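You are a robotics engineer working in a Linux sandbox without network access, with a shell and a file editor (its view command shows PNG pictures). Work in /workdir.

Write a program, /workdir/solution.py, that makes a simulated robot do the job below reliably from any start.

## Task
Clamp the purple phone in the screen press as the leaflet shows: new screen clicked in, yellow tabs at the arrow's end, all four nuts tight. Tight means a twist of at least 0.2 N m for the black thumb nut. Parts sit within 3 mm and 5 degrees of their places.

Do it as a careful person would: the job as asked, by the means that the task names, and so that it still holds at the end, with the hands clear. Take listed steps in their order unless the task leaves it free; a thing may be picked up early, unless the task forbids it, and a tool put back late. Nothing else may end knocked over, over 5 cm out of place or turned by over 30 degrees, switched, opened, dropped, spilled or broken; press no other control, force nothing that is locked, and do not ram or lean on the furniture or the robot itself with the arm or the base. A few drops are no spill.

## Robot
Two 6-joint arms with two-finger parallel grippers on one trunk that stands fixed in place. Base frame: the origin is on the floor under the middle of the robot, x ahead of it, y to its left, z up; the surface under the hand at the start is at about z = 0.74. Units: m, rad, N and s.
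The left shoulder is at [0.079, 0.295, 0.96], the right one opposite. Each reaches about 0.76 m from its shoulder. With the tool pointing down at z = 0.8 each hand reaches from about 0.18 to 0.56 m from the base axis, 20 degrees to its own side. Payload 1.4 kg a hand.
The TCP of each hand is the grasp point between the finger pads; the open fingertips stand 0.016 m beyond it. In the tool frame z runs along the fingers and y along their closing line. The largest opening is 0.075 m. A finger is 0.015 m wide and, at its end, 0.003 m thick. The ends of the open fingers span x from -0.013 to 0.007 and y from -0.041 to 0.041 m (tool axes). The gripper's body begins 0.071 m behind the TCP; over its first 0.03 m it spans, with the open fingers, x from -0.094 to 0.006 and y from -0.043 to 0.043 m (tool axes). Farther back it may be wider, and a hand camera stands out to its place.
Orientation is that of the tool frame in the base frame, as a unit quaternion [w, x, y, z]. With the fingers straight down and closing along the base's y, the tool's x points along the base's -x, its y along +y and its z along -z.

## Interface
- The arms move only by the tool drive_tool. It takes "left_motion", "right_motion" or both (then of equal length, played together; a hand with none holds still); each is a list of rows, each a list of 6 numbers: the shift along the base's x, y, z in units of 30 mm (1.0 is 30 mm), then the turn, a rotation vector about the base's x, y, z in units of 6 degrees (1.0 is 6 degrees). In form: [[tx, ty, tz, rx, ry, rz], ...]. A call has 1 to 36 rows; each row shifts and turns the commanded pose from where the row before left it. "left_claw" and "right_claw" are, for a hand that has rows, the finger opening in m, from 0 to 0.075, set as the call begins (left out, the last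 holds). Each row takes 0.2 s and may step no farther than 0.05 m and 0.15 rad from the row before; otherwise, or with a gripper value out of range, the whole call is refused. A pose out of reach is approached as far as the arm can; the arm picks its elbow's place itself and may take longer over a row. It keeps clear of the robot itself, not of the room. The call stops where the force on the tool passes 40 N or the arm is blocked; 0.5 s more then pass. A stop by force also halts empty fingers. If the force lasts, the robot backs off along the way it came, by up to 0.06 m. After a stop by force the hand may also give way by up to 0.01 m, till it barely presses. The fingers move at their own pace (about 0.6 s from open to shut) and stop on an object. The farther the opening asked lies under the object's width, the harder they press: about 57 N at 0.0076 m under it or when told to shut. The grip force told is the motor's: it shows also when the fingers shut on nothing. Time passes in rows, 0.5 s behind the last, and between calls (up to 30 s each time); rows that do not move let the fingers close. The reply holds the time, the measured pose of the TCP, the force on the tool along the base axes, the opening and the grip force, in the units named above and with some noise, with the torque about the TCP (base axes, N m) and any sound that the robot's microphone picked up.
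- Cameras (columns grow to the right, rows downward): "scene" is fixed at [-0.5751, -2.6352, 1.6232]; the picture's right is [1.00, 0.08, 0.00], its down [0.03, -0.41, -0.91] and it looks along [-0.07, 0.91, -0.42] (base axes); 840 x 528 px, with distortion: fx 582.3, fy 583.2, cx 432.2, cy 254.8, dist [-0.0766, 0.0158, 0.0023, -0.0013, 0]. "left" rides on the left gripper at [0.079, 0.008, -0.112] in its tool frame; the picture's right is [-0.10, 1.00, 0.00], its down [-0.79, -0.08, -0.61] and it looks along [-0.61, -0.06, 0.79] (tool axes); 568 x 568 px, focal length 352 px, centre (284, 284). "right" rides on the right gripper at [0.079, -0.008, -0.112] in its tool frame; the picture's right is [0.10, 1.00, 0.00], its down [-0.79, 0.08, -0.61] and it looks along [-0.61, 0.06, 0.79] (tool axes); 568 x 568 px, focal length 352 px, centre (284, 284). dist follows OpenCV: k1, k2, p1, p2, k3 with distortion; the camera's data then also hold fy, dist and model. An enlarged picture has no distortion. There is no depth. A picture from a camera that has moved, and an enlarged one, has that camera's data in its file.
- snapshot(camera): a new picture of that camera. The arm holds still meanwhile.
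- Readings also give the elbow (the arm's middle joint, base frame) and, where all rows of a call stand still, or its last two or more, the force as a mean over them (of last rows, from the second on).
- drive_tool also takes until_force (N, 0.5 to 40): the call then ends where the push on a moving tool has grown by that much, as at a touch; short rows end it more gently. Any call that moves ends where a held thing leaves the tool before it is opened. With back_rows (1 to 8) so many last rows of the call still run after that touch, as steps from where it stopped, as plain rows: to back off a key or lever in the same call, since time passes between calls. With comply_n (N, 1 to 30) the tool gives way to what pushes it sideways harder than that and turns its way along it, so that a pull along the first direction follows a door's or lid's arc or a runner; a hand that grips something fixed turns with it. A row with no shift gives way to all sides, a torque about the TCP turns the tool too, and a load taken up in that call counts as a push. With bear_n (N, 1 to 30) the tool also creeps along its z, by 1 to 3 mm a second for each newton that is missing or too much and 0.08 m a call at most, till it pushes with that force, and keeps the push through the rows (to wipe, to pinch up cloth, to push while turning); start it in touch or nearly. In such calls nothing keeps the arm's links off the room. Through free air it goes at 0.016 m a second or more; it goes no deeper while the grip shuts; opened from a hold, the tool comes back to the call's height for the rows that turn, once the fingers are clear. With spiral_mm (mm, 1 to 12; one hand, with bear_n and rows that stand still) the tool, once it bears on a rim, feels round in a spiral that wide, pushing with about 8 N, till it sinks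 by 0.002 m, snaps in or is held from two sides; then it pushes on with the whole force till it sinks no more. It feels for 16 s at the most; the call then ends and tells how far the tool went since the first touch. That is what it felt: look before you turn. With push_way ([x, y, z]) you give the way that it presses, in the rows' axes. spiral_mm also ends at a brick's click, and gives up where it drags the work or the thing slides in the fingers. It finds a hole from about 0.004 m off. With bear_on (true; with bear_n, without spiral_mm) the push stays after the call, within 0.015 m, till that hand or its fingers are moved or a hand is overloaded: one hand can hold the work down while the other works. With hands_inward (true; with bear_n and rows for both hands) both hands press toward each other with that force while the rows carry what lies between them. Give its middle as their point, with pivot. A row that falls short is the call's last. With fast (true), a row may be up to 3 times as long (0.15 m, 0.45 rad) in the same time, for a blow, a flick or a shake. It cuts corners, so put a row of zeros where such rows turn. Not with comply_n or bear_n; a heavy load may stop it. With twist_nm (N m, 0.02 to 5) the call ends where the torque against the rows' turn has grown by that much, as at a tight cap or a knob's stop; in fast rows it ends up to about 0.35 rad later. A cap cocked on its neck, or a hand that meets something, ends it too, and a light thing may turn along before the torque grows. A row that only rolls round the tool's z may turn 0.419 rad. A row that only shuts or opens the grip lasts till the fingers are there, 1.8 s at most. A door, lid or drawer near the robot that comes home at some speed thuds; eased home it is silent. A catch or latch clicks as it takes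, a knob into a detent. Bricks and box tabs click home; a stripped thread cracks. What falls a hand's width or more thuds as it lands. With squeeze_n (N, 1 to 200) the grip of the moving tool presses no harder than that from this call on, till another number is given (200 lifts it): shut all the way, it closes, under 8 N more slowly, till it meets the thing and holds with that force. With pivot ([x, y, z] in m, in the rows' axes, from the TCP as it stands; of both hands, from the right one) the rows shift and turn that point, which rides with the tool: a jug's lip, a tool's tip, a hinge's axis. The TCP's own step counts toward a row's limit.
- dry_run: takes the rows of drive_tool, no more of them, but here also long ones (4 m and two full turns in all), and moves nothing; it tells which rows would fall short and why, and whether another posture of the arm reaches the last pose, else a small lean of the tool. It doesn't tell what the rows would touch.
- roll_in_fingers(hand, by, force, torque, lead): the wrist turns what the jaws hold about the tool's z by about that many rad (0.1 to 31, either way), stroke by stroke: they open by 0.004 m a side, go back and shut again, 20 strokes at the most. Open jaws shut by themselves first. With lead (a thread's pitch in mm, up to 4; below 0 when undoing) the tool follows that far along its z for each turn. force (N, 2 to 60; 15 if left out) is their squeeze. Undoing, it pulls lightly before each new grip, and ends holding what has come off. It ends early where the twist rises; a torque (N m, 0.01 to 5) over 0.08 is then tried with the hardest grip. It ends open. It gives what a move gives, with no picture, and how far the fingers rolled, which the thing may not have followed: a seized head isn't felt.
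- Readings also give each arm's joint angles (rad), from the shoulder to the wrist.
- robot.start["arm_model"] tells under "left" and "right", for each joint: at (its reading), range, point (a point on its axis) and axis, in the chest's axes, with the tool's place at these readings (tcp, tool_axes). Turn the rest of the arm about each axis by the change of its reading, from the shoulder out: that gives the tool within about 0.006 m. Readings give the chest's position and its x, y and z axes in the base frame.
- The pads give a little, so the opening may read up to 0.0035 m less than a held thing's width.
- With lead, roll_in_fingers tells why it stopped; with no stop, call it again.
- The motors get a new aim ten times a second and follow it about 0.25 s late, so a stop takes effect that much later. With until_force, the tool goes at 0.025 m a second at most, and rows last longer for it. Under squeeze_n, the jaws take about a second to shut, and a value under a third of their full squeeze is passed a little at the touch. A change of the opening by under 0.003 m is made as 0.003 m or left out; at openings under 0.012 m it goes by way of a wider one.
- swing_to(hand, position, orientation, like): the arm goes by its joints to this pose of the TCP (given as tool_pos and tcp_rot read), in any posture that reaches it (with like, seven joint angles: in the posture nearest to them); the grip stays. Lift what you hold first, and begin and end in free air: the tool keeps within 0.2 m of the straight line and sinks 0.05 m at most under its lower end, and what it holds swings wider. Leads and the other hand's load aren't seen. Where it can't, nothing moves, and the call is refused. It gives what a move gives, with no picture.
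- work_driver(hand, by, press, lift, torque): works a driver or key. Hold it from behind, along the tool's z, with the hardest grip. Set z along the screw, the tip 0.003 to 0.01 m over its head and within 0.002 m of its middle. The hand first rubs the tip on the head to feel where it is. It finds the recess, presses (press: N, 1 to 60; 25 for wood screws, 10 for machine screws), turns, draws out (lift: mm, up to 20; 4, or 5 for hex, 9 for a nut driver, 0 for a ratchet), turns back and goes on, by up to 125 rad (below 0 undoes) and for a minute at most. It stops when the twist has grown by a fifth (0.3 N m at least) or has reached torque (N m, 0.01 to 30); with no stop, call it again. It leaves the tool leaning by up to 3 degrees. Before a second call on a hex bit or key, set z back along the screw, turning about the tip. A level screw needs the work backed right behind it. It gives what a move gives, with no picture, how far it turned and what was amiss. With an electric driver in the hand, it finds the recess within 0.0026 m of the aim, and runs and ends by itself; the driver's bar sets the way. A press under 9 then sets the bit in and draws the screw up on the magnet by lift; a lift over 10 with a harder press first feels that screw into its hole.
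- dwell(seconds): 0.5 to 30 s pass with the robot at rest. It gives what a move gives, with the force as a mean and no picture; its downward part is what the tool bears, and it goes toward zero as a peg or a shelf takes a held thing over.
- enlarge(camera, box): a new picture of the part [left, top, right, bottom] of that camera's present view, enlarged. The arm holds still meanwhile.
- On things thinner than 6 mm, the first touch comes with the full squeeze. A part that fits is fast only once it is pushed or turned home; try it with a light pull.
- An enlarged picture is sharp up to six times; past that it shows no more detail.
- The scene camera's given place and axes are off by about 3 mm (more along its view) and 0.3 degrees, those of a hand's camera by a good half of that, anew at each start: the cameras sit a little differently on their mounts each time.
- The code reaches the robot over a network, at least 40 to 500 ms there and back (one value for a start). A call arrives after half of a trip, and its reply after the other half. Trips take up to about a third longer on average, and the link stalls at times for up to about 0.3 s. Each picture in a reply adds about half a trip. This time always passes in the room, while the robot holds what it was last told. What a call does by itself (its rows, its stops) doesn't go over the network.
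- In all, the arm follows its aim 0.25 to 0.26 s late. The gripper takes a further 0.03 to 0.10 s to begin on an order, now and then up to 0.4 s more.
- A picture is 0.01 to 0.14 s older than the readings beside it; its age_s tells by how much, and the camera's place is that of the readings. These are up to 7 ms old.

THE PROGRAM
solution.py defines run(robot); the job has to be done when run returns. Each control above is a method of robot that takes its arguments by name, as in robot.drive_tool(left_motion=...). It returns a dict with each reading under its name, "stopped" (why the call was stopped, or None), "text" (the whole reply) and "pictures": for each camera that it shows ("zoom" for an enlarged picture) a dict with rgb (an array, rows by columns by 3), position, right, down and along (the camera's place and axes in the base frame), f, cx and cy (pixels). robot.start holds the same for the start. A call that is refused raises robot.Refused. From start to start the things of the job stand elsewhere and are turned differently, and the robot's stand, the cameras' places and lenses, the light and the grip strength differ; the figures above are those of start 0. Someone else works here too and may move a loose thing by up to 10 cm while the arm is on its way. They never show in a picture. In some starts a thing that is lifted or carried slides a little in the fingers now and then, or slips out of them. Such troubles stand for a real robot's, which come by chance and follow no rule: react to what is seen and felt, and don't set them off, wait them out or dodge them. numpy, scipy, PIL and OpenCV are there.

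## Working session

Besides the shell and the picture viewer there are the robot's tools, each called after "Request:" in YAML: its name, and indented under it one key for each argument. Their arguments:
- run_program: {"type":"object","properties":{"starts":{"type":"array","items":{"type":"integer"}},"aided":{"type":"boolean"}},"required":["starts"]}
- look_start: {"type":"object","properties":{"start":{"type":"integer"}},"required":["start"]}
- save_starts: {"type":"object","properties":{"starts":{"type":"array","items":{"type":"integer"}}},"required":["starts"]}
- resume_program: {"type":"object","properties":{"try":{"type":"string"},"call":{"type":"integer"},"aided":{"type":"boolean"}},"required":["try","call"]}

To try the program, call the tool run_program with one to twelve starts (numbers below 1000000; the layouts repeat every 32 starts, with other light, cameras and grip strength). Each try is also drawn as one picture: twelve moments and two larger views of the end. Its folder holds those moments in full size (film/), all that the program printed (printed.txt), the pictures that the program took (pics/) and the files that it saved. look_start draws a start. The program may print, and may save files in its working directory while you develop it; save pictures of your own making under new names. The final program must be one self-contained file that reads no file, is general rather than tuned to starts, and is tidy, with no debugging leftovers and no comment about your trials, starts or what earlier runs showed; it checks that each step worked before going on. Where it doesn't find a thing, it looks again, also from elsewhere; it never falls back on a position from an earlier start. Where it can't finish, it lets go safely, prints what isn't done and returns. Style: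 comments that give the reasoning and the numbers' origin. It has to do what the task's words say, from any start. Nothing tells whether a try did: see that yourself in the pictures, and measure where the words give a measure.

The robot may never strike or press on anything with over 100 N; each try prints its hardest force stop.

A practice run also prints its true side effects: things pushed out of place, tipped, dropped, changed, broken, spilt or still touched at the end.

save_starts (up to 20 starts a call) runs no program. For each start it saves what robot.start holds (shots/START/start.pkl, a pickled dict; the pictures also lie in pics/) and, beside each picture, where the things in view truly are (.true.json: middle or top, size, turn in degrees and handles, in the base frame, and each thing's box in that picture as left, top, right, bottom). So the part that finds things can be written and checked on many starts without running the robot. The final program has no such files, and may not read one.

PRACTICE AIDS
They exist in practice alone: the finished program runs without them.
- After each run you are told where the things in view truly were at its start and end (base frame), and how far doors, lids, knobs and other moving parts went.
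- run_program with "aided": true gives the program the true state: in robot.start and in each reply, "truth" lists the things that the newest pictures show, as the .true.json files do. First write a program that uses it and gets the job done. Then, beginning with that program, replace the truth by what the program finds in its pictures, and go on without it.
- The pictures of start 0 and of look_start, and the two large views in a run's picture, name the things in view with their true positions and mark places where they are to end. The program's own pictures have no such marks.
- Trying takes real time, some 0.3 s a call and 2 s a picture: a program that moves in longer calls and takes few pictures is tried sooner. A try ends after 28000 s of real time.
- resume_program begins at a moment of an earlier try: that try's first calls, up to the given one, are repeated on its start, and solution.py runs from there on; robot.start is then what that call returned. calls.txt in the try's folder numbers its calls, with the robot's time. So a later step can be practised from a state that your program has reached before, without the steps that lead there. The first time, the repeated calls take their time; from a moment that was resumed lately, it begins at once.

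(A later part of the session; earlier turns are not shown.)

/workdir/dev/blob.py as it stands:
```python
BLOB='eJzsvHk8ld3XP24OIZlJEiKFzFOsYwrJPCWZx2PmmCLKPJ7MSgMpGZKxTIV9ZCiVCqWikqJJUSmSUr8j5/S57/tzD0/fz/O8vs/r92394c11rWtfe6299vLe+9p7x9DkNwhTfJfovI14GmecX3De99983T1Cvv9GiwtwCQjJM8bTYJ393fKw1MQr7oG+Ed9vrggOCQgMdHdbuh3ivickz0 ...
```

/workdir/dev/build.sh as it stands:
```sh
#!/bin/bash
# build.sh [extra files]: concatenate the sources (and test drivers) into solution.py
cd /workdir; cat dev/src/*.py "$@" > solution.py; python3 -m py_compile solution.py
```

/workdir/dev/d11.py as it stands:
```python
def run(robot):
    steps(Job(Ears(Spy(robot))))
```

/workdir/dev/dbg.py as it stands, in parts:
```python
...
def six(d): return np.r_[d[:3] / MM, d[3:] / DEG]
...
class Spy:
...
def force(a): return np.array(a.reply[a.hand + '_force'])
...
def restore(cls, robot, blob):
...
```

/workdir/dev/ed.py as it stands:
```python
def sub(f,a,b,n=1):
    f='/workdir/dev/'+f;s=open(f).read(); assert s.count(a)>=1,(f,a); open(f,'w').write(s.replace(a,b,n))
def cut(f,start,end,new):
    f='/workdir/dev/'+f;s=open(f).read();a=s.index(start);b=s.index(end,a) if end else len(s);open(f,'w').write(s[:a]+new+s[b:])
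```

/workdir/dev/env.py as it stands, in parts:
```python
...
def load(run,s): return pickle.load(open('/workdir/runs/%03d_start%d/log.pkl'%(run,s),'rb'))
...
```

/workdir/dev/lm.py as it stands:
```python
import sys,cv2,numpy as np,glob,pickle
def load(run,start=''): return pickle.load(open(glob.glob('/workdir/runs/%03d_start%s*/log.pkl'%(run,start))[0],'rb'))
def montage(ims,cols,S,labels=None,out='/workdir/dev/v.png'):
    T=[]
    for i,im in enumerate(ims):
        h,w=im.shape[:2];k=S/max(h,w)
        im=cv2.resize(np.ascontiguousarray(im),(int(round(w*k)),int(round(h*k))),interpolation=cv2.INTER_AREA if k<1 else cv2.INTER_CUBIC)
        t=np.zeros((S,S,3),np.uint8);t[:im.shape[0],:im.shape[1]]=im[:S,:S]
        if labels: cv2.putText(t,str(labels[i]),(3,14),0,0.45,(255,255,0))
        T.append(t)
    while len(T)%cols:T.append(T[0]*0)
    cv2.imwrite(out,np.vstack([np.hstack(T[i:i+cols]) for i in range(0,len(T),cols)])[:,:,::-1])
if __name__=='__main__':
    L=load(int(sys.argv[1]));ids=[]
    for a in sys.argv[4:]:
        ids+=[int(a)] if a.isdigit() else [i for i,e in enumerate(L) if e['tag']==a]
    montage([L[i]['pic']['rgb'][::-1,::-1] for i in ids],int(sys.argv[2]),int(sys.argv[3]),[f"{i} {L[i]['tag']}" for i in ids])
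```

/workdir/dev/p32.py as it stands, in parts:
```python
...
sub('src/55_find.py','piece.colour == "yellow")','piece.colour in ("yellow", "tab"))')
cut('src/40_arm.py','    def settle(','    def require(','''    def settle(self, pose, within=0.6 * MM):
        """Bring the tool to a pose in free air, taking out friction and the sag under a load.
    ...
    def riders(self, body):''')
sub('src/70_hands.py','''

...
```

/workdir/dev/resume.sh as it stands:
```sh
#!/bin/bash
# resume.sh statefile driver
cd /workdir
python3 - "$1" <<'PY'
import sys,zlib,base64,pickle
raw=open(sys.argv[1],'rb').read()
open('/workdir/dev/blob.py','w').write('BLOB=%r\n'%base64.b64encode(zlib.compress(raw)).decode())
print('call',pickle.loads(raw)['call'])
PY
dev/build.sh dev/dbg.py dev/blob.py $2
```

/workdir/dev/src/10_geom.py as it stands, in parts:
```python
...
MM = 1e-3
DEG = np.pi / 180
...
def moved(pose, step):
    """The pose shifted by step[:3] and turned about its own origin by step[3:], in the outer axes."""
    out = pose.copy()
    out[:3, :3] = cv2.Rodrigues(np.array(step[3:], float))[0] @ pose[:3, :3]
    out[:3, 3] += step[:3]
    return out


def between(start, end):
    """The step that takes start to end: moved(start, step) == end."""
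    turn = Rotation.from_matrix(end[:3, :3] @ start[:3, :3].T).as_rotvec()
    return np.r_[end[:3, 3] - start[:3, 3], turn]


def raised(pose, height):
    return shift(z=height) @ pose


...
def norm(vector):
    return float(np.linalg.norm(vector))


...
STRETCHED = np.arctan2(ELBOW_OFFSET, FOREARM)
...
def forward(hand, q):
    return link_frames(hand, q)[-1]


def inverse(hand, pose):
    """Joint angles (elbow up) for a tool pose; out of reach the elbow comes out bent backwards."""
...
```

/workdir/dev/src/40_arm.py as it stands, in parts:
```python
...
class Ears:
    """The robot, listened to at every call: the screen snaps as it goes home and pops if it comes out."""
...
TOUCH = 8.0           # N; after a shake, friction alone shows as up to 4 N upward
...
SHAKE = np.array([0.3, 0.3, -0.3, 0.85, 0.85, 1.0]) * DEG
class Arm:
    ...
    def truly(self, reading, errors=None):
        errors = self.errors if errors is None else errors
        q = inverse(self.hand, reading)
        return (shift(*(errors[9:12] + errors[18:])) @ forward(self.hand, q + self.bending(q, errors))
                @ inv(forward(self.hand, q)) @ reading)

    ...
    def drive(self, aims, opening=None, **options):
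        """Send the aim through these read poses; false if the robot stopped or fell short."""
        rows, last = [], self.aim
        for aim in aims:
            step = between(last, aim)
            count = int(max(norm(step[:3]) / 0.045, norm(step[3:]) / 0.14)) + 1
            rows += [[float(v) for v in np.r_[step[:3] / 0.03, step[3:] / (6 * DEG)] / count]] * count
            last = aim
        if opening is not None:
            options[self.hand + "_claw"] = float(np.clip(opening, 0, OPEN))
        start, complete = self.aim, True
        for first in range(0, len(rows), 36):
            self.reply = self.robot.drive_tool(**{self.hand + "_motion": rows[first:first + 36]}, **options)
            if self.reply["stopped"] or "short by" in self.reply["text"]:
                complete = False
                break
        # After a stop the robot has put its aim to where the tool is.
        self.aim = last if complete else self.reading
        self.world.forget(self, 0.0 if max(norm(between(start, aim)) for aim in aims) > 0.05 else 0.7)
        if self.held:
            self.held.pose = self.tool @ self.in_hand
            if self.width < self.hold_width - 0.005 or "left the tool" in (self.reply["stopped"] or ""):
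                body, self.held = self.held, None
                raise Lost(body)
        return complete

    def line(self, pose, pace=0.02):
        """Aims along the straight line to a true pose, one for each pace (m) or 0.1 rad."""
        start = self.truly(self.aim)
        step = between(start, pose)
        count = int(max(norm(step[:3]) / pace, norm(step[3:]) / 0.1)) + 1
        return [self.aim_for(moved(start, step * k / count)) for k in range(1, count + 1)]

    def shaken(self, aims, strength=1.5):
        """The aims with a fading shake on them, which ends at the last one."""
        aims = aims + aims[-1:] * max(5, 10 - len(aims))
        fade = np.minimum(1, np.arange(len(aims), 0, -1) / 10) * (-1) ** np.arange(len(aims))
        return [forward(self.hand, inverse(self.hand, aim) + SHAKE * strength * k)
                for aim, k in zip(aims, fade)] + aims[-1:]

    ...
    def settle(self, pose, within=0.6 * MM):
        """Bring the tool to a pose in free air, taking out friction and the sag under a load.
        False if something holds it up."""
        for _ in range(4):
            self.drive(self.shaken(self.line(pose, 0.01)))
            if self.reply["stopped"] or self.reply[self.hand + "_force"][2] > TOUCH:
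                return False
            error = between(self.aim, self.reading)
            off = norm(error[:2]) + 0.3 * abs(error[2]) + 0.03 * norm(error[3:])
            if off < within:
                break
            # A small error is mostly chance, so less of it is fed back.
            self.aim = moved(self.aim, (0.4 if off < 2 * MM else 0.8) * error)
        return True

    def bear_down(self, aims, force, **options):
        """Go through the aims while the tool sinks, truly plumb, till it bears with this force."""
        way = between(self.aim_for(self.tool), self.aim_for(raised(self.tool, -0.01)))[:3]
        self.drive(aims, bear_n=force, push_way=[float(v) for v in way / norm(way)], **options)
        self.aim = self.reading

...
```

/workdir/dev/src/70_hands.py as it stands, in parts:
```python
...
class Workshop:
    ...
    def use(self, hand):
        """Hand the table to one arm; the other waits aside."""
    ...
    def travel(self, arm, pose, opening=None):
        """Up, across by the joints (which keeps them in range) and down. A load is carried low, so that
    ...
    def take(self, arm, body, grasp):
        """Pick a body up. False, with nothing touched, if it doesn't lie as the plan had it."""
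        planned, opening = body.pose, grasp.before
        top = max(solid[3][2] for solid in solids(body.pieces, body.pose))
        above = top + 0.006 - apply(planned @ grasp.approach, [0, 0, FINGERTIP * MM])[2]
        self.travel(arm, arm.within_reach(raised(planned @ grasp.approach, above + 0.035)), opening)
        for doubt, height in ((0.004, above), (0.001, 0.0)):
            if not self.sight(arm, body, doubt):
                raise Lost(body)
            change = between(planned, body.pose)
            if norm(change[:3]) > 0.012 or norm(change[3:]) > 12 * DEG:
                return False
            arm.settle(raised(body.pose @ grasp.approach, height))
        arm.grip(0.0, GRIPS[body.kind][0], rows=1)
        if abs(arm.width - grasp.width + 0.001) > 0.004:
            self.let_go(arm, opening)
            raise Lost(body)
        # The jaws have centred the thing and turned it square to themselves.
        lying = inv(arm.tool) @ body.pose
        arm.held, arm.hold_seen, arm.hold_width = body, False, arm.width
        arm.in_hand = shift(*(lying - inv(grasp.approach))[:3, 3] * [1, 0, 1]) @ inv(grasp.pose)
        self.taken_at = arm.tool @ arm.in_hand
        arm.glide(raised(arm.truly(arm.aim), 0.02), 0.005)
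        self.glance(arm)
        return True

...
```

Request:
run_program:
  starts: [10]

```text
start 10: the program ran to its end; ended at 773 s after 221 calls; force stops 0; side effects: none; picture: runs/033_start10/film.png
truly, at the start (base frame, m): screen press base middle [0.445, 0.276, 0.775], turned -23.0 degrees; purple phone middle [0.298, 0.569, 0.756], turned -82.0 degrees; yellow cushion pad middle [0.477, 0.593, 0.756], turned -82.0 degrees; pressure plate middle [0.505, 0.027, 0.757], turned -92.0 degrees; blue end stop middle [0.28, 0.337, 0.753], turned 33.0 degrees; red clamp bar middle [0.43, 0.029, 0.757], turned -92.0 degrees; blue end stop middle [0.289, 0.197, 0.753], turned 1.0 degrees; red clamp bar middle [0.375, 0.031, 0.757], turned -92.0 degrees; new black screen middle [0.387, 0.581, 0.753], turned -82.0 degrees; black thumb nut middle [0.305, 0.119, 0.753], turned -92.0 degrees; black thumb nut middle [0.228, 0.111, 0.748], turned 176.0 degrees; black thumb nut middle [0.235, -0.001, 0.748], turned -123.0 degrees; black thumb nut middle [0.236, -0.091, 0.748], turned 169.0 degrees; clamp rest middle [0.415, 0.03, 0.746], turned -92.0 degrees; leaflet middle [0.7, 0.295, 0.873], turned -91.0 degrees
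truly, at the end (base frame, m): screen press base middle [0.445, 0.276, 0.775], turned -23.0 degrees; purple phone middle [0.298, 0.569, 0.756], turned -82.0 degrees; yellow cushion pad middle [0.477, 0.593, 0.756], turned -82.0 degrees; pressure plate middle [0.505, 0.027, 0.757], turned -92.0 degrees; blue end stop middle [0.28, 0.337, 0.753], turned 33.0 degrees; red clamp bar middle [0.43, 0.029, 0.757], turned -92.0 degrees; blue end stop middle [0.289, 0.197, 0.753], turned 1.0 degrees; red clamp bar middle [0.375, 0.031, 0.757], turned -92.0 degrees; new black screen middle [0.387, 0.581, 0.753], turned -82.0 degrees; black thumb nut middle [0.305, 0.119, 0.753], turned -92.0 degrees; black thumb nut middle [0.228, 0.111, 0.748], turned 176.0 degrees; black thumb nut middle [0.235, -0.001, 0.748], turned -123.0 degrees; black thumb nut middle [0.236, -0.091, 0.748], turned 169.0 degrees; clamp rest middle [0.415, 0.03, 0.746], turned -92.0 degrees; leaflet middle [0.7, 0.295, 0.873], turned -91.0 degrees; knurled thumb screw middle [0.408, -0.585, 0.783], turned -90.0 degrees
pose 0.53 0.24 bend 0.1
  1.5 10 1 mean [ 2.  -0.8  1.3] sd [2.47, 0.57, 1.3] qsd [0.06, 0.58, 0.97, 0.84, 0.09, 0.22] x [ 1.6  2.9  5.4  4.   0.2 -2.1]
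  3 20 1 mean [ 0.4 -1.2  1.4] sd [1.02, 0.98, 1.29] qsd [0.11, 0.9, 1.48, 0.97, 0.14, 0.16] x [-1.4  1.3  1.2 -0.2  0.3  1.5]
  1.5 10 2 mean [-1.5 -0.6 -1.3] sd [1.0, 0.38, 0.65] qsd [0.08, 0.67, 1.21, 0.82, 0.08, 0.08] x [ 0.5 -2.1 -2.1 -2.6 -1.4 -1.2]
  2.2 16 2 mean [-3.6  0.2 -2.6] sd [1.94, 0.21, 1.68] qsd [0.06, 0.62, 1.15, 0.66, 0.12, 0.18] x [-5.8 -2.9 -3.4 -2.2 -0.7 -6.2]
  1.5 30 1 mean [-1.2 -0.1 -1.2] sd [1.8, 0.25, 1.7] qsd [0.08, 0.29, 0.59, 0.36, 0.18, 0.11] x [-0.4 -3.  -2.8 -2.8  0.2  1.7]
  1.2 8 3 mean [-1.2 -0.2 -0.4] sd [1.29, 0.92, 1.45] qsd [0.14, 0.63, 1.18, 0.81, 0.12, 0.18] x [-2.4 -3.3 -0.1 -1.4  0.1 -0.1]
pose 0.58 0.16 bend 0.76
  1.5 10 1 mean [1.6 0.1 1.9] sd [0.55, 0.45, 0.84] qsd [0.05, 0.18, 0.39, 0.25, 0.11, 0.1] x [1.  0.8 1.8 2.1 2.3 1.5]
  3 20 1 mean [2.3 0.7 1.4] sd [0.57, 0.48, 0.79] qsd [0.04, 0.06, 0.2, 0.13, 0.16, 0.14] x [1.6 2.3 2.6 2.5 3.2 1.6]
  1.5 10 2 mean [2.5 0.9 1.6] sd [0.64, 0.5, 1.18] qsd [0.04, 0.23, 0.55, 0.37, 0.08, 0.08] x [2.1 1.2 3.1 2.7 2.8 2.9]
  2.2 16 2 mean [3.  0.8 0.4] sd [0.72, 0.34, 0.81] qsd [0.05, 0.18, 0.39, 0.23, 0.14, 0.06] x [2.7 2.7 2.  4.3 3.  3.5]
  1.5 30 1 mean [ 2.4  0.6 -0.2] sd [0.93, 0.25, 0.9] qsd [0.02, 0.07, 0.16, 0.1, 0.07, 0.09] x [2.3 3.8 3.  0.9 1.6 2.5]
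  1.2 8 3 mean [2.8 0.9 1.1] sd [0.63, 0.43, 1.17] qsd [0.04, 0.14, 0.19, 0.21, 0.09, 0.08] x [3.7 2.1 2.5 2.6 3.7 2.4]
pose 0.42 0.25 bend 1.27
  1.5 10 1 mean [3.7 0.4 1.4] sd [0.56, 0.35, 0.6] qsd [0.03, 0.19, 0.31, 0.22, 0.05, 0.17] x [3.5 3.7 4.7 3.2 4.  3. ]
  3 20 1 mean [3.3 0.3 2.3] sd [0.52, 0.49, 0.42] qsd [0.06, 0.14, 0.27, 0.18, 0.09, 0.06] x [2.8 4.3 3.3 3.3 2.7 3.1]
  1.5 10 2 mean [3.4 0.2 3.1] sd [0.38, 0.43, 0.46] qsd [0.09, 0.1, 0.21, 0.16, 0.14, 0.13] x [3.6 3.  3.5 3.  3.4 4.1]
  2.2 16 2 mean [3.8 0.4 3.4] sd [0.41, 0.29, 0.43] qsd [0.06, 0.12, 0.19, 0.13, 0.05, 0.11] x [3.9 4.4 4.  3.2 3.3 3.9]
  1.5 30 1 mean [3.5 0.4 3.6] sd [0.25, 0.21, 0.39] qsd [0.05, 0.06, 0.08, 0.04, 0.09, 0.2] x [3.4 3.1 3.3 3.9 3.6 3.4]
  1.2 8 3 mean [3.8 0.5 4.2] sd [0.34, 0.37, 0.42] qsd [0.05, 0.12, 0.19, 0.27, 0.09, 0.1] x [4.1 3.6 4.  3.2 4.2 3.9]
```

```bash
cd /workdir/dev && cat > t30.py <<'EOF'
import pickle,sys,numpy as np
np.set_printoptions(precision=3,suppress=True,linewidth=200)
for d,pics in (('032_start10',range(24,30)),('032_start1',range(20,25)),('032_start24',range(20,25))):
    L=pickle.load(open(f'../runs/{d}/log.pkl','rb'))
    for p in pics:
        r=L[p]['reply'];print(d,p,np.array(r['left_joint angles']),np.array(r['left_tool_pos']),r['left_force'])
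EOF
python3 t30.py; python3 -c "
from env import *
print(STRETCHED)"
```

```text
032_start10 24 [ 0.208  0.897  0.     1.271  1.045  1.595 -1.733] [0.513 0.253 0.797] [-2.5, 0.1, -0.8]
032_start10 25 [ 0.209  0.895  0.     1.274  1.04   1.593 -1.738] [0.513 0.252 0.797] [-3.4, 0.3, -1.8]
032_start10 26 [ 0.209  0.892  0.     1.272  1.051  1.595 -1.731] [0.511 0.253 0.799] [-0.4, -0.7, -1.8]
032_start10 27 [ 0.209  0.901  0.     1.244  1.068  1.597 -1.73 ] [0.515 0.252 0.802] [-4.4, 1.1, -0.3]
032_start10 28 [ 0.209  0.888  0.     1.278  1.051  1.597 -1.731] [0.511 0.253 0.799] [-2.2, -0.2, -1.8]
032_start10 29 [ 0.208  0.897  0.     1.251  1.065  1.599 -1.728] [0.514 0.253 0.803] [-4.9, 1.4, -0.5]
032_start1 20 [0.257 1.058 0.    0.941 0.775 1.745 0.454] [0.592 0.17  0.803] [-5.3, 1.3, -1.7]
032_start1 21 [0.257 1.063 0.    0.939 0.778 1.751 0.456] [0.591 0.172 0.801] [10.5, -3.6, -1.9]
032_start1 22 [0.253 1.068 0.    0.906 0.794 1.742 0.456] [0.596 0.171 0.807] [-1.8, 1.1, 0.3]
032_start1 23 [0.251 1.065 0.    0.918 0.789 1.738 0.45 ] [0.595 0.172 0.806] [-5.9, 1.4, -1.6]
032_start1 24 [0.255 1.061 0.    0.934 0.775 1.747 0.45 ] [0.594 0.172 0.803] [4.7, -2.0, -0.8]
032_start24 20 [0.41  1.138 0.    0.78  1.054 1.89  0.967] [0.551 0.106 0.8  ] [-5.4, 2.2, -1.8]
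032_start24 21 [0.41  1.136 0.    0.799 1.042 1.892 0.97 ] [0.548 0.107 0.796] [-1.3, -0.6, -0.6]
032_start24 22 [0.412 1.133 0.    0.803 1.044 1.894 0.97 ] [0.547 0.107 0.796] [5.2, -3.0, -0.7]
032_start24 23 [0.412 1.143 0.    0.766 1.063 1.888 0.972] [0.551 0.105 0.801] [-6.9, 4.0, -1.2]
032_start24 24 [0.414 1.14  0.    0.782 1.052 1.895 0.969] [0.55  0.106 0.799] [-2.8, 0.9, -0.1]
0.2401710078601731
```

```bash
cd /workdir/dev && cat > d15.py <<'EOF'
def run(robot):
    w = restore(Job, Ears(Spy(robot)), BLOB)
    arm = w.use('left')
    A = forward('left', np.array([0.208, 0.897, 1.271, 1.045, 1.595, -1.733]))
    A = raised(A, 0.01)
    w.travel(arm, arm.truly(A))
    def go(d, strength=1.5):
        arm.drive(arm.shaken([moved(A, np.r_[d, 0, 0, 0] * MM)], strength))
        e = six(between(A, arm.reading))
        return f'{d[0]:.0f}:({e[0]:.1f},{e[2]:.1f})F{force(arm)[0]:.0f}'
    for strength in (1.5, 3):
        print(strength, ' '.join(go(np.array([k, 0, k]), strength) for k in [0, 0, 0, 1, 2, 3, 4, 4, 3, 2, 1, 0, -1, -2, -2, -1, 0, 0]))
    for gain in (0.4, 0.8):
        o = []
        for rep in range(2):
            arm.aim = moved(arm.aim, np.array([3, 0, 3, 0, 0, 0]) * MM * (-1) ** rep)
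            for _ in range(8):
                arm.drive(arm.shaken([A]))
                e = between(arm.aim, arm.reading)
                o.append(f'({e[0] / MM:.1f},{e[2] / MM:.1f})')
                arm.aim = moved(arm.aim, gain * e)
            o.append('|')
        print(gain, ' '.join(o))
EOF
./resume.sh runs/032_start10/survey.state dev/d15.py
```

```text
call 40
```

Request:
resume_program:
  try: "032_start10"
  call: 40

```text
start 10: the program ran to its end; ended at 300 s after 71 calls; force stops 0; side effects: none; picture: runs/034_start10/film.png
truly, at the start (base frame, m): screen press base middle [0.445, 0.276, 0.775], turned -23.0 degrees; purple phone middle [0.298, 0.569, 0.756], turned -82.0 degrees; yellow cushion pad middle [0.477, 0.593, 0.756], turned -82.0 degrees; pressure plate middle [0.505, 0.027, 0.757], turned -92.0 degrees; blue end stop middle [0.28, 0.337, 0.753], turned 33.0 degrees; red clamp bar middle [0.43, 0.029, 0.757], turned -92.0 degrees; blue end stop middle [0.289, 0.197, 0.753], turned 1.0 degrees; red clamp bar middle [0.375, 0.031, 0.757], turned -92.0 degrees; new black screen middle [0.387, 0.581, 0.753], turned -82.0 degrees; black thumb nut middle [0.305, 0.119, 0.753], turned -92.0 degrees; black thumb nut middle [0.228, 0.111, 0.748], turned 176.0 degrees; black thumb nut middle [0.235, -0.001, 0.748], turned -123.0 degrees; black thumb nut middle [0.236, -0.091, 0.748], turned 169.0 degrees; clamp rest middle [0.415, 0.03, 0.746], turned -92.0 degrees; leaflet middle [0.7, 0.295, 0.873], turned -91.0 degrees
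truly, at the end (base frame, m): screen press base middle [0.445, 0.276, 0.775], turned -23.0 degrees; purple phone middle [0.298, 0.569, 0.756], turned -82.0 degrees; yellow cushion pad middle [0.477, 0.593, 0.756], turned -82.0 degrees; pressure plate middle [0.505, 0.027, 0.757], turned -92.0 degrees; blue end stop middle [0.28, 0.337, 0.753], turned 33.0 degrees; red clamp bar middle [0.43, 0.029, 0.757], turned -92.0 degrees; blue end stop middle [0.289, 0.197, 0.753], turned 1.0 degrees; red clamp bar middle [0.375, 0.031, 0.757], turned -92.0 degrees; new black screen middle [0.387, 0.581, 0.753], turned -82.0 degrees; black thumb nut middle [0.305, 0.119, 0.753], turned -92.0 degrees; black thumb nut middle [0.228, 0.111, 0.748], turned 176.0 degrees; black thumb nut middle [0.235, -0.001, 0.748], turned -123.0 degrees; black thumb nut middle [0.236, -0.091, 0.748], turned 169.0 degrees; leaflet middle [0.7, 0.295, 0.873], turned -91.0 degrees; clamp rest middle [0.415, 0.03, 0.746], turned -92.0 degrees; screw stand middle [0.488, -0.44, 0.746], turned -90.0 degrees
1.5 0:(1.7,0.7)F-5 0:(1.0,0.8)F-3 0:(1.5,1.1)F0 1:(1.5,1.9)F4 2:(3.3,3.4)F1 3:(3.5,4.1)F4 4:(4.8,4.9)F-2 4:(4.2,4.5)F-2 3:(4.4,6.1)F2 2:(2.7,4.8)F2 1:(1.0,2.6)F3 0:(0.8,3.1)F2 -1:(-0.9,1.5)F4 -2:(-1.0,1.9)F-4 -2:(-2.5,0.7)F5 -1:(-0.2,2.3)F-3 0:(0.4,3.2)F6 0:(0.0,2.3)F4
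3 0:(0.5,3.4)F3 0:(0.5,3.1)F-2 0:(0.3,3.6)F4 1:(1.0,5.5)F1 2:(1.0,4.4)F-1 3:(1.7,5.0)F-2 4:(4.2,6.7)F-3 4:(3.5,7.6)F-3 3:(2.2,5.2)F-1 2:(2.4,5.9)F5 1:(0.3,3.8)F4 0:(-1.1,1.7)F6 -1:(-0.6,2.8)F-4 -2:(-3.1,0.0)F1 -2:(-2.9,0.6)F3 -1:(-1.9,0.8)F5 0:(-0.1,2.2)F2 0:(0.5,3.7)F-1
0.4 (-4.7,-1.7) (-2.3,-0.6) (-1.0,0.5) (-1.7,0.1) (-0.2,1.0) (-0.5,-0.7) (0.4,0.7) (0.6,0.4) | (1.6,2.1) (1.1,1.1) (2.3,3.5) (1.4,1.2) (1.6,1.6) (-0.7,0.2) (0.2,0.6) (0.4,0.5) |
0.8 (-1.9,-1.9) (-0.7,-0.4) (-0.6,-0.8) (-0.4,-0.2) (0.2,0.3) (0.9,1.4) (-0.4,0.1) (0.5,0.4) | (2.3,1.7) (0.3,0.9) (0.7,1.3) (-0.4,-0.2) (0.6,-0.7) (-0.7,0.8) (0.1,0.2) (-0.7,1.1) |
```

```bash
cd /workdir/dev && cat > d15.py <<'EOF'
def run(robot):
    w = restore(Job, Ears(Spy(robot)), BLOB)
    arm = w.use('left')
    A = forward('left', np.array([0.208, 0.897, 1.271, 1.045, 1.595, -1.733]))
    A = raised(A, 0.015)
    w.travel(arm, arm.truly(A))
    q0 = inverse('left', A)
    S2 = np.array([0.3, 0.3, 0.3, -0.85, 0.85, 1.0]) * DEG
    S3 = np.array([0.3, 0.3, -0.6, 0.6, 0.6, 0.6]) * DEG
    for name, amps, S in [('cur', np.linspace(1.5, .15, 10), SHAKE), ('end.6', np.linspace(1.5, .6, 10), SHAKE), ('end1', np.linspace(2, 1, 6), SHAKE),
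                          ('S2', np.linspace(1.5, .15, 10), S2), ('S3', np.linspace(1.5, .15, 10), S3), ('tail', np.r_[np.linspace(1.5, .15, 10), np.zeros(6)], SHAKE)]:
        E, F = [], []
        for rep in range(14):
            d = np.array([1, 0, 1, 0, 0, 0]) * MM * (1 if rep % 4 < 2 else -1)
            q = inverse('left', moved(A, d))
            arm.drive([forward('left', q + S * a * (-1) ** k) for k, a in enumerate(amps)] + [moved(A, d)])
            E.append(six(between(arm.aim, arm.reading))[:3]); F.append(force(arm)[0])
        E = np.array(E)
        print(name, 'sd', np.round(np.diff(E, axis=0).std(0) / 1.41, 2).tolist(), 'drift', E[-3:].mean(0) - E[:3].mean(0), 'Fsd', round(np.std(F), 1), 'x', E[:, 0])
EOF
./resume.sh runs/032_start10/survey.state dev/d15.py
```

```text
call 40
```

Request:
resume_program:
  try: "032_start10"
  call: 40

```text
start 10: the program ran to its end; ended at 355 s after 87 calls; force stops 0; side effects: none; picture: runs/035_start10/film.png
truly, at the start (base frame, m): screen press base middle [0.445, 0.276, 0.775], turned -23.0 degrees; purple phone middle [0.298, 0.569, 0.756], turned -82.0 degrees; yellow cushion pad middle [0.477, 0.593, 0.756], turned -82.0 degrees; pressure plate middle [0.505, 0.027, 0.757], turned -92.0 degrees; blue end stop middle [0.28, 0.337, 0.753], turned 33.0 degrees; red clamp bar middle [0.43, 0.029, 0.757], turned -92.0 degrees; blue end stop middle [0.289, 0.197, 0.753], turned 1.0 degrees; red clamp bar middle [0.375, 0.031, 0.757], turned -92.0 degrees; new black screen middle [0.387, 0.581, 0.753], turned -82.0 degrees; black thumb nut middle [0.305, 0.119, 0.753], turned -92.0 degrees; black thumb nut middle [0.228, 0.111, 0.748], turned 176.0 degrees; black thumb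 nut middle [0.235, -0.001, 0.748], turned -123.0 degrees; black thumb nut middle [0.236, -0.091, 0.748], turned 169.0 degrees; clamp rest middle [0.415, 0.03, 0.746], turned -92.0 degrees; leaflet middle [0.7, 0.295, 0.873], turned -91.0 degrees
truly, at the end (base frame, m): screen press base middle [0.445, 0.276, 0.775], turned -23.0 degrees; purple phone middle [0.298, 0.569, 0.756], turned -82.0 degrees; yellow cushion pad middle [0.477, 0.593, 0.756], turned -82.0 degrees; pressure plate middle [0.505, 0.027, 0.757], turned -92.0 degrees; blue end stop middle [0.28, 0.337, 0.753], turned 33.0 degrees; red clamp bar middle [0.43, 0.029, 0.757], turned -92.0 degrees; blue end stop middle [0.289, 0.197, 0.753], turned 1.0 degrees; red clamp bar middle [0.375, 0.031, 0.757], turned -92.0 degrees; new black screen middle [0.387, 0.581, 0.753], turned -82.0 degrees; black thumb nut middle [0.305, 0.119, 0.753], turned -92.0 degrees; black thumb nut middle [0.228, 0.111, 0.748], turned 176.0 degrees; black thumb nut middle [0.235, -0.001, 0.748], turned -123.0 degrees; black thumb nut middle [0.236, -0.091, 0.748], turned 169.0 degrees; leaflet middle [0.7, 0.295, 0.873], turned -91.0 degrees; clamp rest middle [0.415, 0.03, 0.746], turned -92.0 degrees; screw stand middle [0.488, -0.44, 0.746], turned -90.0 degrees
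cur sd [0.35, 0.41, 0.68] drift [ 0.2 -1.5  1.4] Fsd 2.8 x [ 0.4  0.3  0.8  0.6  0.4  0.5  0.   0.8 -0.1  0.5  0.8  0.3  0.6  1.2]
end.6 sd [0.6, 0.45, 0.49] drift [0.6 0.5 1. ] Fsd 3.6 x [-1.3 -0.8  1.2  0.7  0.6  0.6  0.8  0.4  0.   0.   1.  -0.4  0.9  0.5]
end1 sd [0.61, 0.6, 0.75] drift [ 0.6 -0.1  0.4] Fsd 3.7 x [ 0.4  0.   0.1  0.8  1.1  0.1  1.   0.8  0.5  0.8 -0.7  1.3  0.7  0.4]
S2 sd [0.82, 0.32, 0.93] drift [ 0.2 -0.6 -0.3] Fsd 2.9 x [ 0.1  0.2 -1.9 -1.2  0.3  0.2  1.3 -0.6  0.6 -1.  -0.4 -0.8  0.  -0.2]
S3 sd [0.69, 0.53, 0.69] drift [ 0.3  0.7 -1. ] Fsd 2.8 x [-1.   0.9 -1.  -0.4  0.2  0.  -0.1  0.7 -0.6  0.1  0.1  0.6 -0.5 -0.2]
tail sd [0.32, 0.35, 0.29] drift [ 0.5 -0.9  1.7] Fsd 2.5 x [0.  0.4 0.2 0.6 0.2 0.4 0.5 0.2 0.2 0.1 0.3 0.5 0.1 1.5]
```

```bash
cd /workdir/dev && cat > d15.py <<'EOF'
def run(robot):
    w = restore(Job, Ears(Spy(robot)), BLOB)
    arm = w.use('left')
    rng = np.random.default_rng(1)
    for qq in ([0.208, 0.897, 1.271, 1.045, 1.595, -1.733], [0.41, 1.138, 0.78, 1.054, 1.89, 0.967]):
      A = raised(forward('left', np.array(qq)), 0.03)
      w.travel(arm, arm.truly(A))
      fade = np.linspace(1.5, .15, 10)
      for name, amps in [('cur', fade), ('tail3', np.r_[fade, np.zeros(3)]), ('tail8', np.r_[fade, np.zeros(8)]), ('still', np.zeros(10)),
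                          ('long', np.r_[np.linspace(1.5, .05, 20), np.zeros(4)])]:
        E, F = [], []
        for rep in range(20):
            d = np.r_[rng.uniform(-1.5, 1.5, 3), 0, 0, 0] * MM
            q = inverse('left', moved(A, d))
            arm.drive([forward('left', q + SHAKE * a * (-1) ** k) for k, a in enumerate(amps)] + [moved(A, d)])
            E.append(six(between(arm.aim, arm.reading))[:3]); F.append(force(arm)[0])
        E = np.array(E)
        print(name, 'sd', np.round(np.diff(E, axis=0).std(0) / 1.41, 2).tolist(), 'drift', E[-3:].mean(0) - E[:3].mean(0), 'Fsd', round(np.std(F), 1))
EOF
./resume.sh runs/032_start10/survey.state dev/d15.py
```

```text
call 40
```

Request:
resume_program:
  try: "032_start10"
  call: 40

```text
start 10: the program ran to its end; ended at 921 s after 204 calls; force stops 0; side effects: none; picture: runs/036_start10/film.png
truly, at the start (base frame, m): screen press base middle [0.445, 0.276, 0.775], turned -23.0 degrees; purple phone middle [0.298, 0.569, 0.756], turned -82.0 degrees; yellow cushion pad middle [0.477, 0.593, 0.756], turned -82.0 degrees; pressure plate middle [0.505, 0.027, 0.757], turned -92.0 degrees; blue end stop middle [0.28, 0.337, 0.753], turned 33.0 degrees; red clamp bar middle [0.43, 0.029, 0.757], turned -92.0 degrees; blue end stop middle [0.289, 0.197, 0.753], turned 1.0 degrees; red clamp bar middle [0.375, 0.031, 0.757], turned -92.0 degrees; new black screen middle [0.387, 0.581, 0.753], turned -82.0 degrees; black thumb nut middle [0.305, 0.119, 0.753], turned -92.0 degrees; black thumb nut middle [0.228, 0.111, 0.748], turned 176.0 degrees; black thumb nut middle [0.235, -0.001, 0.748], turned -123.0 degrees; black thumb nut middle [0.236, -0.091, 0.748], turned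 169.0 degrees; clamp rest middle [0.415, 0.03, 0.746], turned -92.0 degrees; leaflet middle [0.7, 0.295, 0.873], turned -91.0 degrees
truly, at the end (base frame, m): screen press base middle [0.445, 0.276, 0.775], turned -23.0 degrees; purple phone middle [0.298, 0.569, 0.756], turned -82.0 degrees; yellow cushion pad middle [0.477, 0.593, 0.756], turned -82.0 degrees; pressure plate middle [0.505, 0.027, 0.757], turned -92.0 degrees; blue end stop middle [0.28, 0.337, 0.753], turned 33.0 degrees; red clamp bar middle [0.43, 0.029, 0.757], turned -92.0 degrees; blue end stop middle [0.289, 0.197, 0.753], turned 1.0 degrees; red clamp bar middle [0.375, 0.031, 0.757], turned -92.0 degrees; new black screen middle [0.387, 0.581, 0.753], turned -82.0 degrees; black thumb nut middle [0.305, 0.119, 0.753], turned -92.0 degrees; black thumb nut middle [0.228, 0.111, 0.748], turned 176.0 degrees; black thumb nut middle [0.235, -0.001, 0.748], turned -123.0 degrees; black thumb nut middle [0.236, -0.091, 0.748], turned 169.0 degrees; clamp rest middle [0.415, 0.03, 0.746], turned -92.0 degrees; leaflet middle [0.7, 0.295, 0.873], turned -91.0 degrees; screw stand middle [0.488, -0.44, 0.746], turned -90.0 degrees
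cur sd [0.5, 0.4, 0.57] drift [ 0.4 -3.2 -0. ] Fsd 2.5
tail3 sd [0.5, 0.22, 0.55] drift [-0.1 -3.3 -0.1] Fsd 2.6
tail8 sd [0.9, 0.45, 0.92] drift [ 1.  -3.4  0.5] Fsd 3.0
still sd [0.66, 0.32, 0.82] drift [ 0.3 -0.5  0.6] Fsd 3.7
long sd [0.77, 0.49, 0.67] drift [ 0.4 -0.5  0.6] Fsd 2.7
cur sd [1.12, 0.62, 1.17] drift [-0.1 -1.2  1.1] Fsd 4.6
tail3 sd [1.26, 0.61, 1.69] drift [-0.6 -0.5  0.2] Fsd 4.7
tail8 sd [0.82, 0.46, 0.96] drift [0.5 0.3 2.4] Fsd 4.6
still sd [1.83, 0.57, 1.85] drift [-0.6  0.2 -1.8] Fsd 5.9
long sd [1.01, 0.61, 1.09] drift [ 0.6  0.4 -0.9] Fsd 3.2
```

```bash
cd /workdir/dev && python3 - <<'EOF'
from ed import *
cut('src/40_arm.py','        for _ in range(4):\n            self.drive(self.shaken','    def bear_down(','''        for attempt in range(10):
            self.drive(self.shaken(self.line(pose, 0.01)))
            if self.reply["stopped"] or self.reply[self.hand + "_force"][2] > TOUCH:
                return False
            error = between(self.aim, self.reading)
            off = norm(error[:2]) + 0.25 * abs(error[2]) + 0.03 * norm(error[3:])
            # Each attempt ends up to a millimetre off by chance, so a small error is hardly fed back.
            self.aim = moved(self.aim, (0.25 if off < 2.5 * MM else 0.75) * error)
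            if off < within * (1 + attempt / 5):
                break
        return True

''')
sub('src/40_arm.py','''            rows += [[float(v) for v in np.r_[step[:3] / 0.03, step[3:] / (6 * DEG)] / count]] * count
            last = aim
''','''            rows += [np.r_[step[:3] / 0.03, step[3:] / (6 * DEG)] / count] * count
            last = aim
        # Rows count to two decimals, so what is rounded off one is carried over to the next.
        rows = np.diff(np.cumsum(rows, axis=0).round(2), axis=0, prepend=0).round(2).tolist()
''')
sub('src/70_hands.py','''        for doubt, height in ((0.004, above), (0.001, 0.0)):''','''        for doubt, height, within in ((0.004, above, 1.5 * MM), (0.001, 0.0, 0.9 * MM)):''')
sub('src/70_hands.py','arm.settle(raised(body.pose @ grasp.approach, height))','arm.settle(raised(body.pose @ grasp.approach, height), within)')
s=open('d15.py').read()
s=s.replace(""", ('tail3', np.r_[fade, np.zeros(3)]), ('tail8', np.r_[fade, np.zeros(8)]), ('still', np.zeros(10)),
                          ('long', np.r_[np.linspace(1.5, .05, 20), np.zeros(4)])]""",", ('cur', fade)]")
open('d15.py','w').write(s)
EOF
./resume.sh runs/032_start10/survey.state dev/d15.py
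```

```text
call 40
```

Request:
resume_program:
  try: "032_start10"
  call: 40

```text
start 10: the program ran to its end; ended at 343 s after 84 calls; force stops 0; side effects: none; picture: runs/037_start10/film.png
truly, at the start (base frame, m): screen press base middle [0.445, 0.276, 0.775], turned -23.0 degrees; purple phone middle [0.298, 0.569, 0.756], turned -82.0 degrees; yellow cushion pad middle [0.477, 0.593, 0.756], turned -82.0 degrees; pressure plate middle [0.505, 0.027, 0.757], turned -92.0 degrees; blue end stop middle [0.28, 0.337, 0.753], turned 33.0 degrees; red clamp bar middle [0.43, 0.029, 0.757], turned -92.0 degrees; blue end stop middle [0.289, 0.197, 0.753], turned 1.0 degrees; red clamp bar middle [0.375, 0.031, 0.757], turned -92.0 degrees; new black screen middle [0.387, 0.581, 0.753], turned -82.0 degrees; black thumb nut middle [0.305, 0.119, 0.753], turned -92.0 degrees; black thumb nut middle [0.228, 0.111, 0.748], turned 176.0 degrees; black thumb nut middle [0.235, -0.001, 0.748], turned -123.0 degrees; black thumb nut middle [0.236, -0.091, 0.748], turned 169.0 degrees; clamp rest middle [0.415, 0.03, 0.746], turned -92.0 degrees; leaflet middle [0.7, 0.295, 0.873], turned -91.0 degrees
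truly, at the end (base frame, m): screen press base middle [0.445, 0.276, 0.775], turned -23.0 degrees; purple phone middle [0.298, 0.569, 0.756], turned -82.0 degrees; yellow cushion pad middle [0.477, 0.593, 0.756], turned -82.0 degrees; pressure plate middle [0.505, 0.027, 0.757], turned -92.0 degrees; blue end stop middle [0.28, 0.337, 0.753], turned 33.0 degrees; red clamp bar middle [0.43, 0.029, 0.757], turned -92.0 degrees; blue end stop middle [0.289, 0.197, 0.753], turned 1.0 degrees; red clamp bar middle [0.375, 0.031, 0.757], turned -92.0 degrees; new black screen middle [0.387, 0.581, 0.753], turned -82.0 degrees; black thumb nut middle [0.305, 0.119, 0.753], turned -92.0 degrees; black thumb nut middle [0.228, 0.111, 0.748], turned 176.0 degrees; black thumb nut middle [0.235, -0.001, 0.748], turned -123.0 degrees; black thumb nut middle [0.236, -0.091, 0.748], turned 169.0 degrees; clamp rest middle [0.415, 0.03, 0.746], turned -92.0 degrees; leaflet middle [0.7, 0.295, 0.873], turned -91.0 degrees; screw stand middle [0.488, -0.44, 0.746], turned -90.0 degrees
cur sd [0.74, 0.49, 0.45] drift [-0.4 -1.   0.3] Fsd 3.1
cur sd [0.67, 0.52, 0.7] drift [-1.1  0.1  0.1] Fsd 3.1
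cur sd [0.78, 0.35, 0.95] drift [ 1.1 -0.   0.8] Fsd 3.0
cur sd [0.73, 0.47, 1.04] drift [0.3 0.7 0.4] Fsd 3.4
```

```bash
cd /workdir/dev && ./build.sh dev/dbg.py dev/d11.py
```

```text
(no output)
```

Request:
run_program:
  starts: [1,2,3,21,10]

```text
start 1: the program ran to its end; ended at 3506 s after 1458 calls; force stops 0; side effects: none; picture: runs/038_start1/film.png
truly, at the start (base frame, m): screen press base middle [0.581, 0.248, 0.775], turned 103.0 degrees; purple phone middle [0.401, 0.509, 0.756], turned -96.0 degrees; yellow cushion pad middle [0.58, 0.491, 0.756], turned -96.0 degrees; pressure plate middle [0.567, -0.085, 0.757], turned -105.0 degrees; blue end stop middle [0.422, 0.269, 0.753], turned -53.0 degrees; red clamp bar middle [0.494, -0.065, 0.757], turned -105.0 degrees; blue end stop middle [0.331, 0.245, 0.753], turned 101.0 degrees; red clamp bar middle [0.441, -0.05, 0.757], turned -105.0 degrees; new black screen middle [0.491, 0.5, 0.753], turned -96.0 degrees; black thumb nut middle [0.335, 0.179, 0.748], turned 150.0 degrees; black thumb nut middle [0.342, 0.024, 0.748], turned 95.0 degrees; black thumb nut middle [0.376, -0.061, 0.753], turned -105.0 degrees; black thumb nut middle [0.445, -0.153, 0.753], turned 143.0 degrees; phone rest middle [0.491, 0.5, 0.746], turned -96.0 degrees; knurled thumb screw middle [0.508, -0.635, 0.783], turned -90.0 degrees; screw stand middle [0.588, -0.49, 0.746], turned -90.0 degrees
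truly, at the end (base frame, m): screen press base middle [0.581, 0.248, 0.775], turned 103.0 degrees; purple phone middle [0.583, 0.249, 0.766], turned 103.0 degrees; yellow cushion pad middle [0.583, 0.248, 0.774], turned 103.0 degrees; pressure plate middle [0.583, 0.248, 0.783], turned -77.0 degrees; blue end stop middle [0.597, 0.181, 0.769], turned -79.0 degrees; red clamp bar middle [0.59, 0.212, 0.793], turned 13.0 degrees; blue end stop middle [0.567, 0.315, 0.769], turned 103.0 degrees; red clamp bar middle [0.573, 0.282, 0.793], turned 13.0 degrees; black thumb nut middle [0.634, 0.223, 0.807], turned 39.0 degrees; black thumb nut middle [0.618, 0.293, 0.807], turned 145.0 degrees; black thumb nut middle [0.544, 0.203, 0.806], turned -133.0 degrees; black thumb nut middle [0.528, 0.273, 0.807], turned 135.0 degrees; phone rest middle [0.491, 0.5, 0.746], turned -96.0 degrees; knurled thumb screw middle [0.508, -0.635, 0.783], turned -90.0 degrees; screw stand middle [0.588, -0.49, 0.746], turned -90.0 degrees; yellow rear shell middle [0.508, -0.69, 0.771], turned -90.0 degrees

start 2: the program ran to its end; ended at 354 s after 213 calls; force stops 0; side effects: none; picture: runs/038_start2/film.png
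truly, at the start (base frame, m): screen press base middle [0.49, 0.186, 0.775], turned 114.0 degrees; purple phone middle [0.386, 0.473, 0.756], turned -89.0 degrees; yellow cushion pad middle [0.566, 0.475, 0.756], turned -89.0 degrees; pressure plate middle [0.538, -0.13, 0.757], turned -104.0 degrees; blue end stop middle [0.331, 0.291, 0.753], turned 73.0 degrees; red clamp bar middle [0.465, -0.111, 0.757], turned -104.0 degrees; blue end stop middle [0.342, 0.103, 0.753], turned 52.0 degrees; red clamp bar middle [0.412, -0.098, 0.757], turned -104.0 degrees; new black screen middle [0.476, 0.474, 0.753], turned -89.0 degrees; black thumb nut middle [0.32, -0.017, 0.751], turned -86.0 degrees; black thumb nut middle [0.349, -0.069, 0.753], turned 171.0 degrees; black thumb nut middle [0.347, -0.11, 0.753], turned -104.0 degrees; black thumb nut middle [0.256, -0.152, 0.748], turned 59.0 degrees; clamp rest middle [0.451, -0.107, 0.746], turned -104.0 degrees; phone rest middle [0.476, 0.474, 0.746], turned -89.0 degrees
truly, at the end (base frame, m): screen press base middle [0.49, 0.186, 0.775], turned 114.0 degrees; purple phone middle [0.386, 0.473, 0.756], turned -89.0 degrees; yellow cushion pad middle [0.566, 0.475, 0.756], turned -89.0 degrees; pressure plate middle [0.538, -0.13, 0.757], turned -104.0 degrees; blue end stop middle [0.4, 0.297, 0.755], turned 107.0 degrees; red clamp bar middle [0.465, -0.111, 0.757], turned -104.0 degrees; blue end stop middle [0.518, 0.124, 0.769], turned -66.0 degrees; red clamp bar middle [0.412, -0.098, 0.757], turned -104.0 degrees; new black screen middle [0.476, 0.474, 0.753], turned -89.0 degrees; black thumb nut middle [0.32, -0.017, 0.751], turned -86.0 degrees; black thumb nut middle [0.349, -0.069, 0.753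], turned 171.0 degrees; black thumb nut middle [0.347, -0.11, 0.753], turned -104.0 degrees; black thumb nut middle [0.256, -0.152, 0.748], turned 59.0 degrees; phone rest middle [0.476, 0.474, 0.746], turned -89.0 degrees; screw stand middle [0.538, -0.54, 0.746], turned -90.0 degrees; yellow rear shell middle [0.458, -0.74, 0.771], turned -90.0 degrees

start 3: the program ran to its end; ended at 3090 s after 1160 calls; force stops 0; side effects: none; picture: runs/038_start3/film.png
truly, at the start (base frame, m): screen press base middle [0.486, 0.173, 0.775], turned -78.0 degrees; purple phone middle [0.367, 0.473, 0.756], turned -79.0 degrees; yellow cushion pad middle [0.544, 0.506, 0.756], turned -79.0 degrees; pressure plate middle [0.567, -0.116, 0.757], turned -89.0 degrees; blue end stop middle [0.321, 0.153, 0.753], turned -1.0 degrees; red clamp bar middle [0.492, -0.118, 0.757], turned -89.0 degrees; blue end stop middle [0.358, 0.291, 0.753], turned -15.0 degrees; red clamp bar middle [0.437, -0.119, 0.757], turned -89.0 degrees; new black screen middle [0.456, 0.49, 0.753], turned -79.0 degrees; black thumb nut middle [0.356, 0.071, 0.748], turned 90.0 degrees; black thumb nut middle [0.283, 0.025, 0.748], turned -39.0 degrees; black thumb nut middle [0.371, -0.135, 0.753], turned -145.0 degrees; black thumb nut middle [0.49, -0.245, 0.753], turned -177.0 degrees; knurled thumb screw middle [0.458, -0.685, 0.783], turned -90.0 degrees; screw stand middle [0.538, -0.54, 0.746], turned -90.0 degrees; yellow rear shell middle [0.458, -0.74, 0.771], turned -90.0 degrees
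truly, at the end (base frame, m): screen press base middle [0.486, 0.173, 0.775], turned -78.0 degrees; pressure plate middle [0.488, 0.173, 0.783], turned 102.0 degrees; blue end stop middle [0.472, 0.241, 0.769], turned 103.0 degrees; red clamp bar middle [0.494, 0.138, 0.793], turned 12.0 degrees; blue end stop middle [0.501, 0.106, 0.769], turned -79.0 degrees; red clamp bar middle [0.478, 0.209, 0.793], turned 12.0 degrees; black thumb nut middle [0.539, 0.148, 0.806], turned 2.0 degrees; black thumb nut middle [0.524, 0.218, 0.806], turned 59.0 degrees; black thumb nut middle [0.434, 0.199, 0.806], turned 90.0 degrees; phone rest middle [0.456, 0.49, 0.746], turned -79.0 degrees; knurled thumb screw middle [0.458, -0.685, 0.783], turned -90.0 degrees; screw stand middle [0.538, -0.54, 0.746], turned -90.0 degrees; yellow rear shell middle [0.458, -0.74, 0.771], turned -90.0 degrees; rugged cellphone middle [0.458, -0.74, 0.766], turned -90.0 degrees; clamp rest middle [0.476, -0.118, 0.746], turned -89.0 degrees

start 21: the program ran to its end; ended at 272 s after 173 calls; force stops 0; side effects: none; picture: runs/038_start21/film.png
truly, at the start (base frame, m): screen press base middle [0.556, 0.233, 0.775], turned 107.0 degrees; purple phone middle [0.457, 0.514, 0.756], turned -84.0 degrees; yellow cushion pad middle [0.635, 0.534, 0.756], turned -84.0 degrees; pressure plate middle [0.648, -0.044, 0.757], turned -88.0 degrees; blue end stop middle [0.415, 0.259, 0.753], turned -106.0 degrees; red clamp bar middle [0.573, -0.046, 0.757], turned -88.0 degrees; blue end stop middle [0.412, 0.141, 0.753], turned -77.0 degrees; red clamp bar middle [0.518, -0.048, 0.757], turned -88.0 degrees; new black screen middle [0.546, 0.524, 0.753],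 turned -84.0 degrees; black thumb nut middle [0.383, 0.073, 0.748], turned -146.0 degrees; black thumb nut middle [0.436, 0.044, 0.753], turned 126.0 degrees; black thumb nut middle [0.459, -0.078, 0.753], turned -88.0 degrees; black thumb nut middle [0.428, -0.15, 0.753], turned 117.0 degrees; screw stand middle [0.638, -0.49, 0.746], turned -90.0 degrees; yellow rear shell middle [0.558, -0.69, 0.771], turned -90.0 degrees; clamp rest middle [0.558, -0.047, 0.746], turned -88.0 degrees
truly, at the end (base frame, m): screen press base middle [0.556, 0.233, 0.775], turned 107.0 degrees; purple phone middle [0.457, 0.514, 0.756], turned -84.0 degrees; yellow cushion pad middle [0.635, 0.534, 0.756], turned -84.0 degrees; pressure plate middle [0.648, -0.044, 0.757], turned -88.0 degrees; blue end stop middle [0.401, 0.202, 0.753], turned -102.0 degrees; red clamp bar middle [0.573, -0.046, 0.757], turned -88.0 degrees; blue end stop middle [0.412, 0.141, 0.753], turned -77.0 degrees; red clamp bar middle [0.518, -0.048, 0.757], turned -88.0 degrees; new black screen middle [0.546, 0.524, 0.753], turned -84.0 degrees; black thumb nut middle [0.383, 0.073, 0.748], turned -146.0 degrees; black thumb nut middle [0.436, 0.044, 0.753], turned 126.0 degrees; black thumb nut middle [0.459, -0.078, 0.753], turned -88.0 degrees; phone rest middle [0.546, 0.524, 0.746], turned -84.0 degrees; knurled thumb screw middle [0.558, -0.635, 0.783], turned -90.0 degrees; screw stand middle [0.638, -0.49, 0.746], turned -90.0 degrees; yellow rear shell middle [0.558, -0.69, 0.771], turned -90.0 degrees

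start 10: the program ran to its end; ended at 1061 s after 458 calls; force stops 0; side effects: none; picture: runs/038_start10/film.png
truly, at the start (base frame, m): screen press base middle [0.445, 0.276, 0.775], turned -23.0 degrees; purple phone middle [0.298, 0.569, 0.756], turned -82.0 degrees; yellow cushion pad middle [0.477, 0.593, 0.756], turned -82.0 degrees; pressure plate middle [0.505, 0.027, 0.757], turned -92.0 degrees; blue end stop middle [0.28, 0.337, 0.753], turned 33.0 degrees; red clamp bar middle [0.43, 0.029, 0.757], turned -92.0 degrees; blue end stop middle [0.289, 0.197, 0.753], turned 1.0 degrees; red clamp bar middle [0.375, 0.031, 0.757], turned -92.0 degrees; new black screen middle [0.387, 0.581, 0.753], turned -82.0 degrees; black thumb nut middle [0.305, 0.119, 0.753], turned -92.0 degrees; black thumb nut middle [0.228, 0.111, 0.748], turned 176.0 degrees; black thumb nut middle [0.235, -0.001, 0.748], turned -123.0 degrees; black thumb nut middle [0.236, -0.091, 0.748], turned 169.0 degrees; clamp rest middle [0.415, 0.03, 0.746], turned -92.0 degrees; leaflet middle [0.7, 0.295, 0.873], turned -91.0 degrees
truly, at the end (base frame, m): screen press base middle [0.445, 0.276, 0.775], turned -23.0 degrees; purple phone middle [0.444, 0.276, 0.766], turned -23.0 degrees; yellow cushion pad middle [0.444, 0.276, 0.775], turned -22.0 degrees; pressure plate middle [0.446, 0.274, 0.784], turned -23.0 degrees; blue end stop middle [0.381, 0.302, 0.769], turned 157.0 degrees; red clamp bar middle [0.477, 0.262, 0.794], turned -113.0 degrees; blue end stop middle [0.508, 0.249, 0.769], turned -23.0 degrees; red clamp bar middle [0.412, 0.291, 0.794], turned -113.0 degrees; black thumb nut middle [0.305, 0.119, 0.753], turned -92.0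 degrees; black thumb nut middle [0.228, 0.111, 0.748], turned 176.0 degrees; black thumb nut middle [0.235, -0.001, 0.748], turned -123.0 degrees; black thumb nut middle [0.236, -0.091, 0.748], turned 169.0 degrees; phone rest middle [0.387, 0.581, 0.746], turned -82.0 degrees; screw stand middle [0.488, -0.44, 0.746], turned -90.0 degrees; yellow rear shell middle [0.408, -0.64, 0.771], turned -90.0 degrees; rugged cellphone middle [0.408, -0.64, 0.766], turned -90.0 degrees
```

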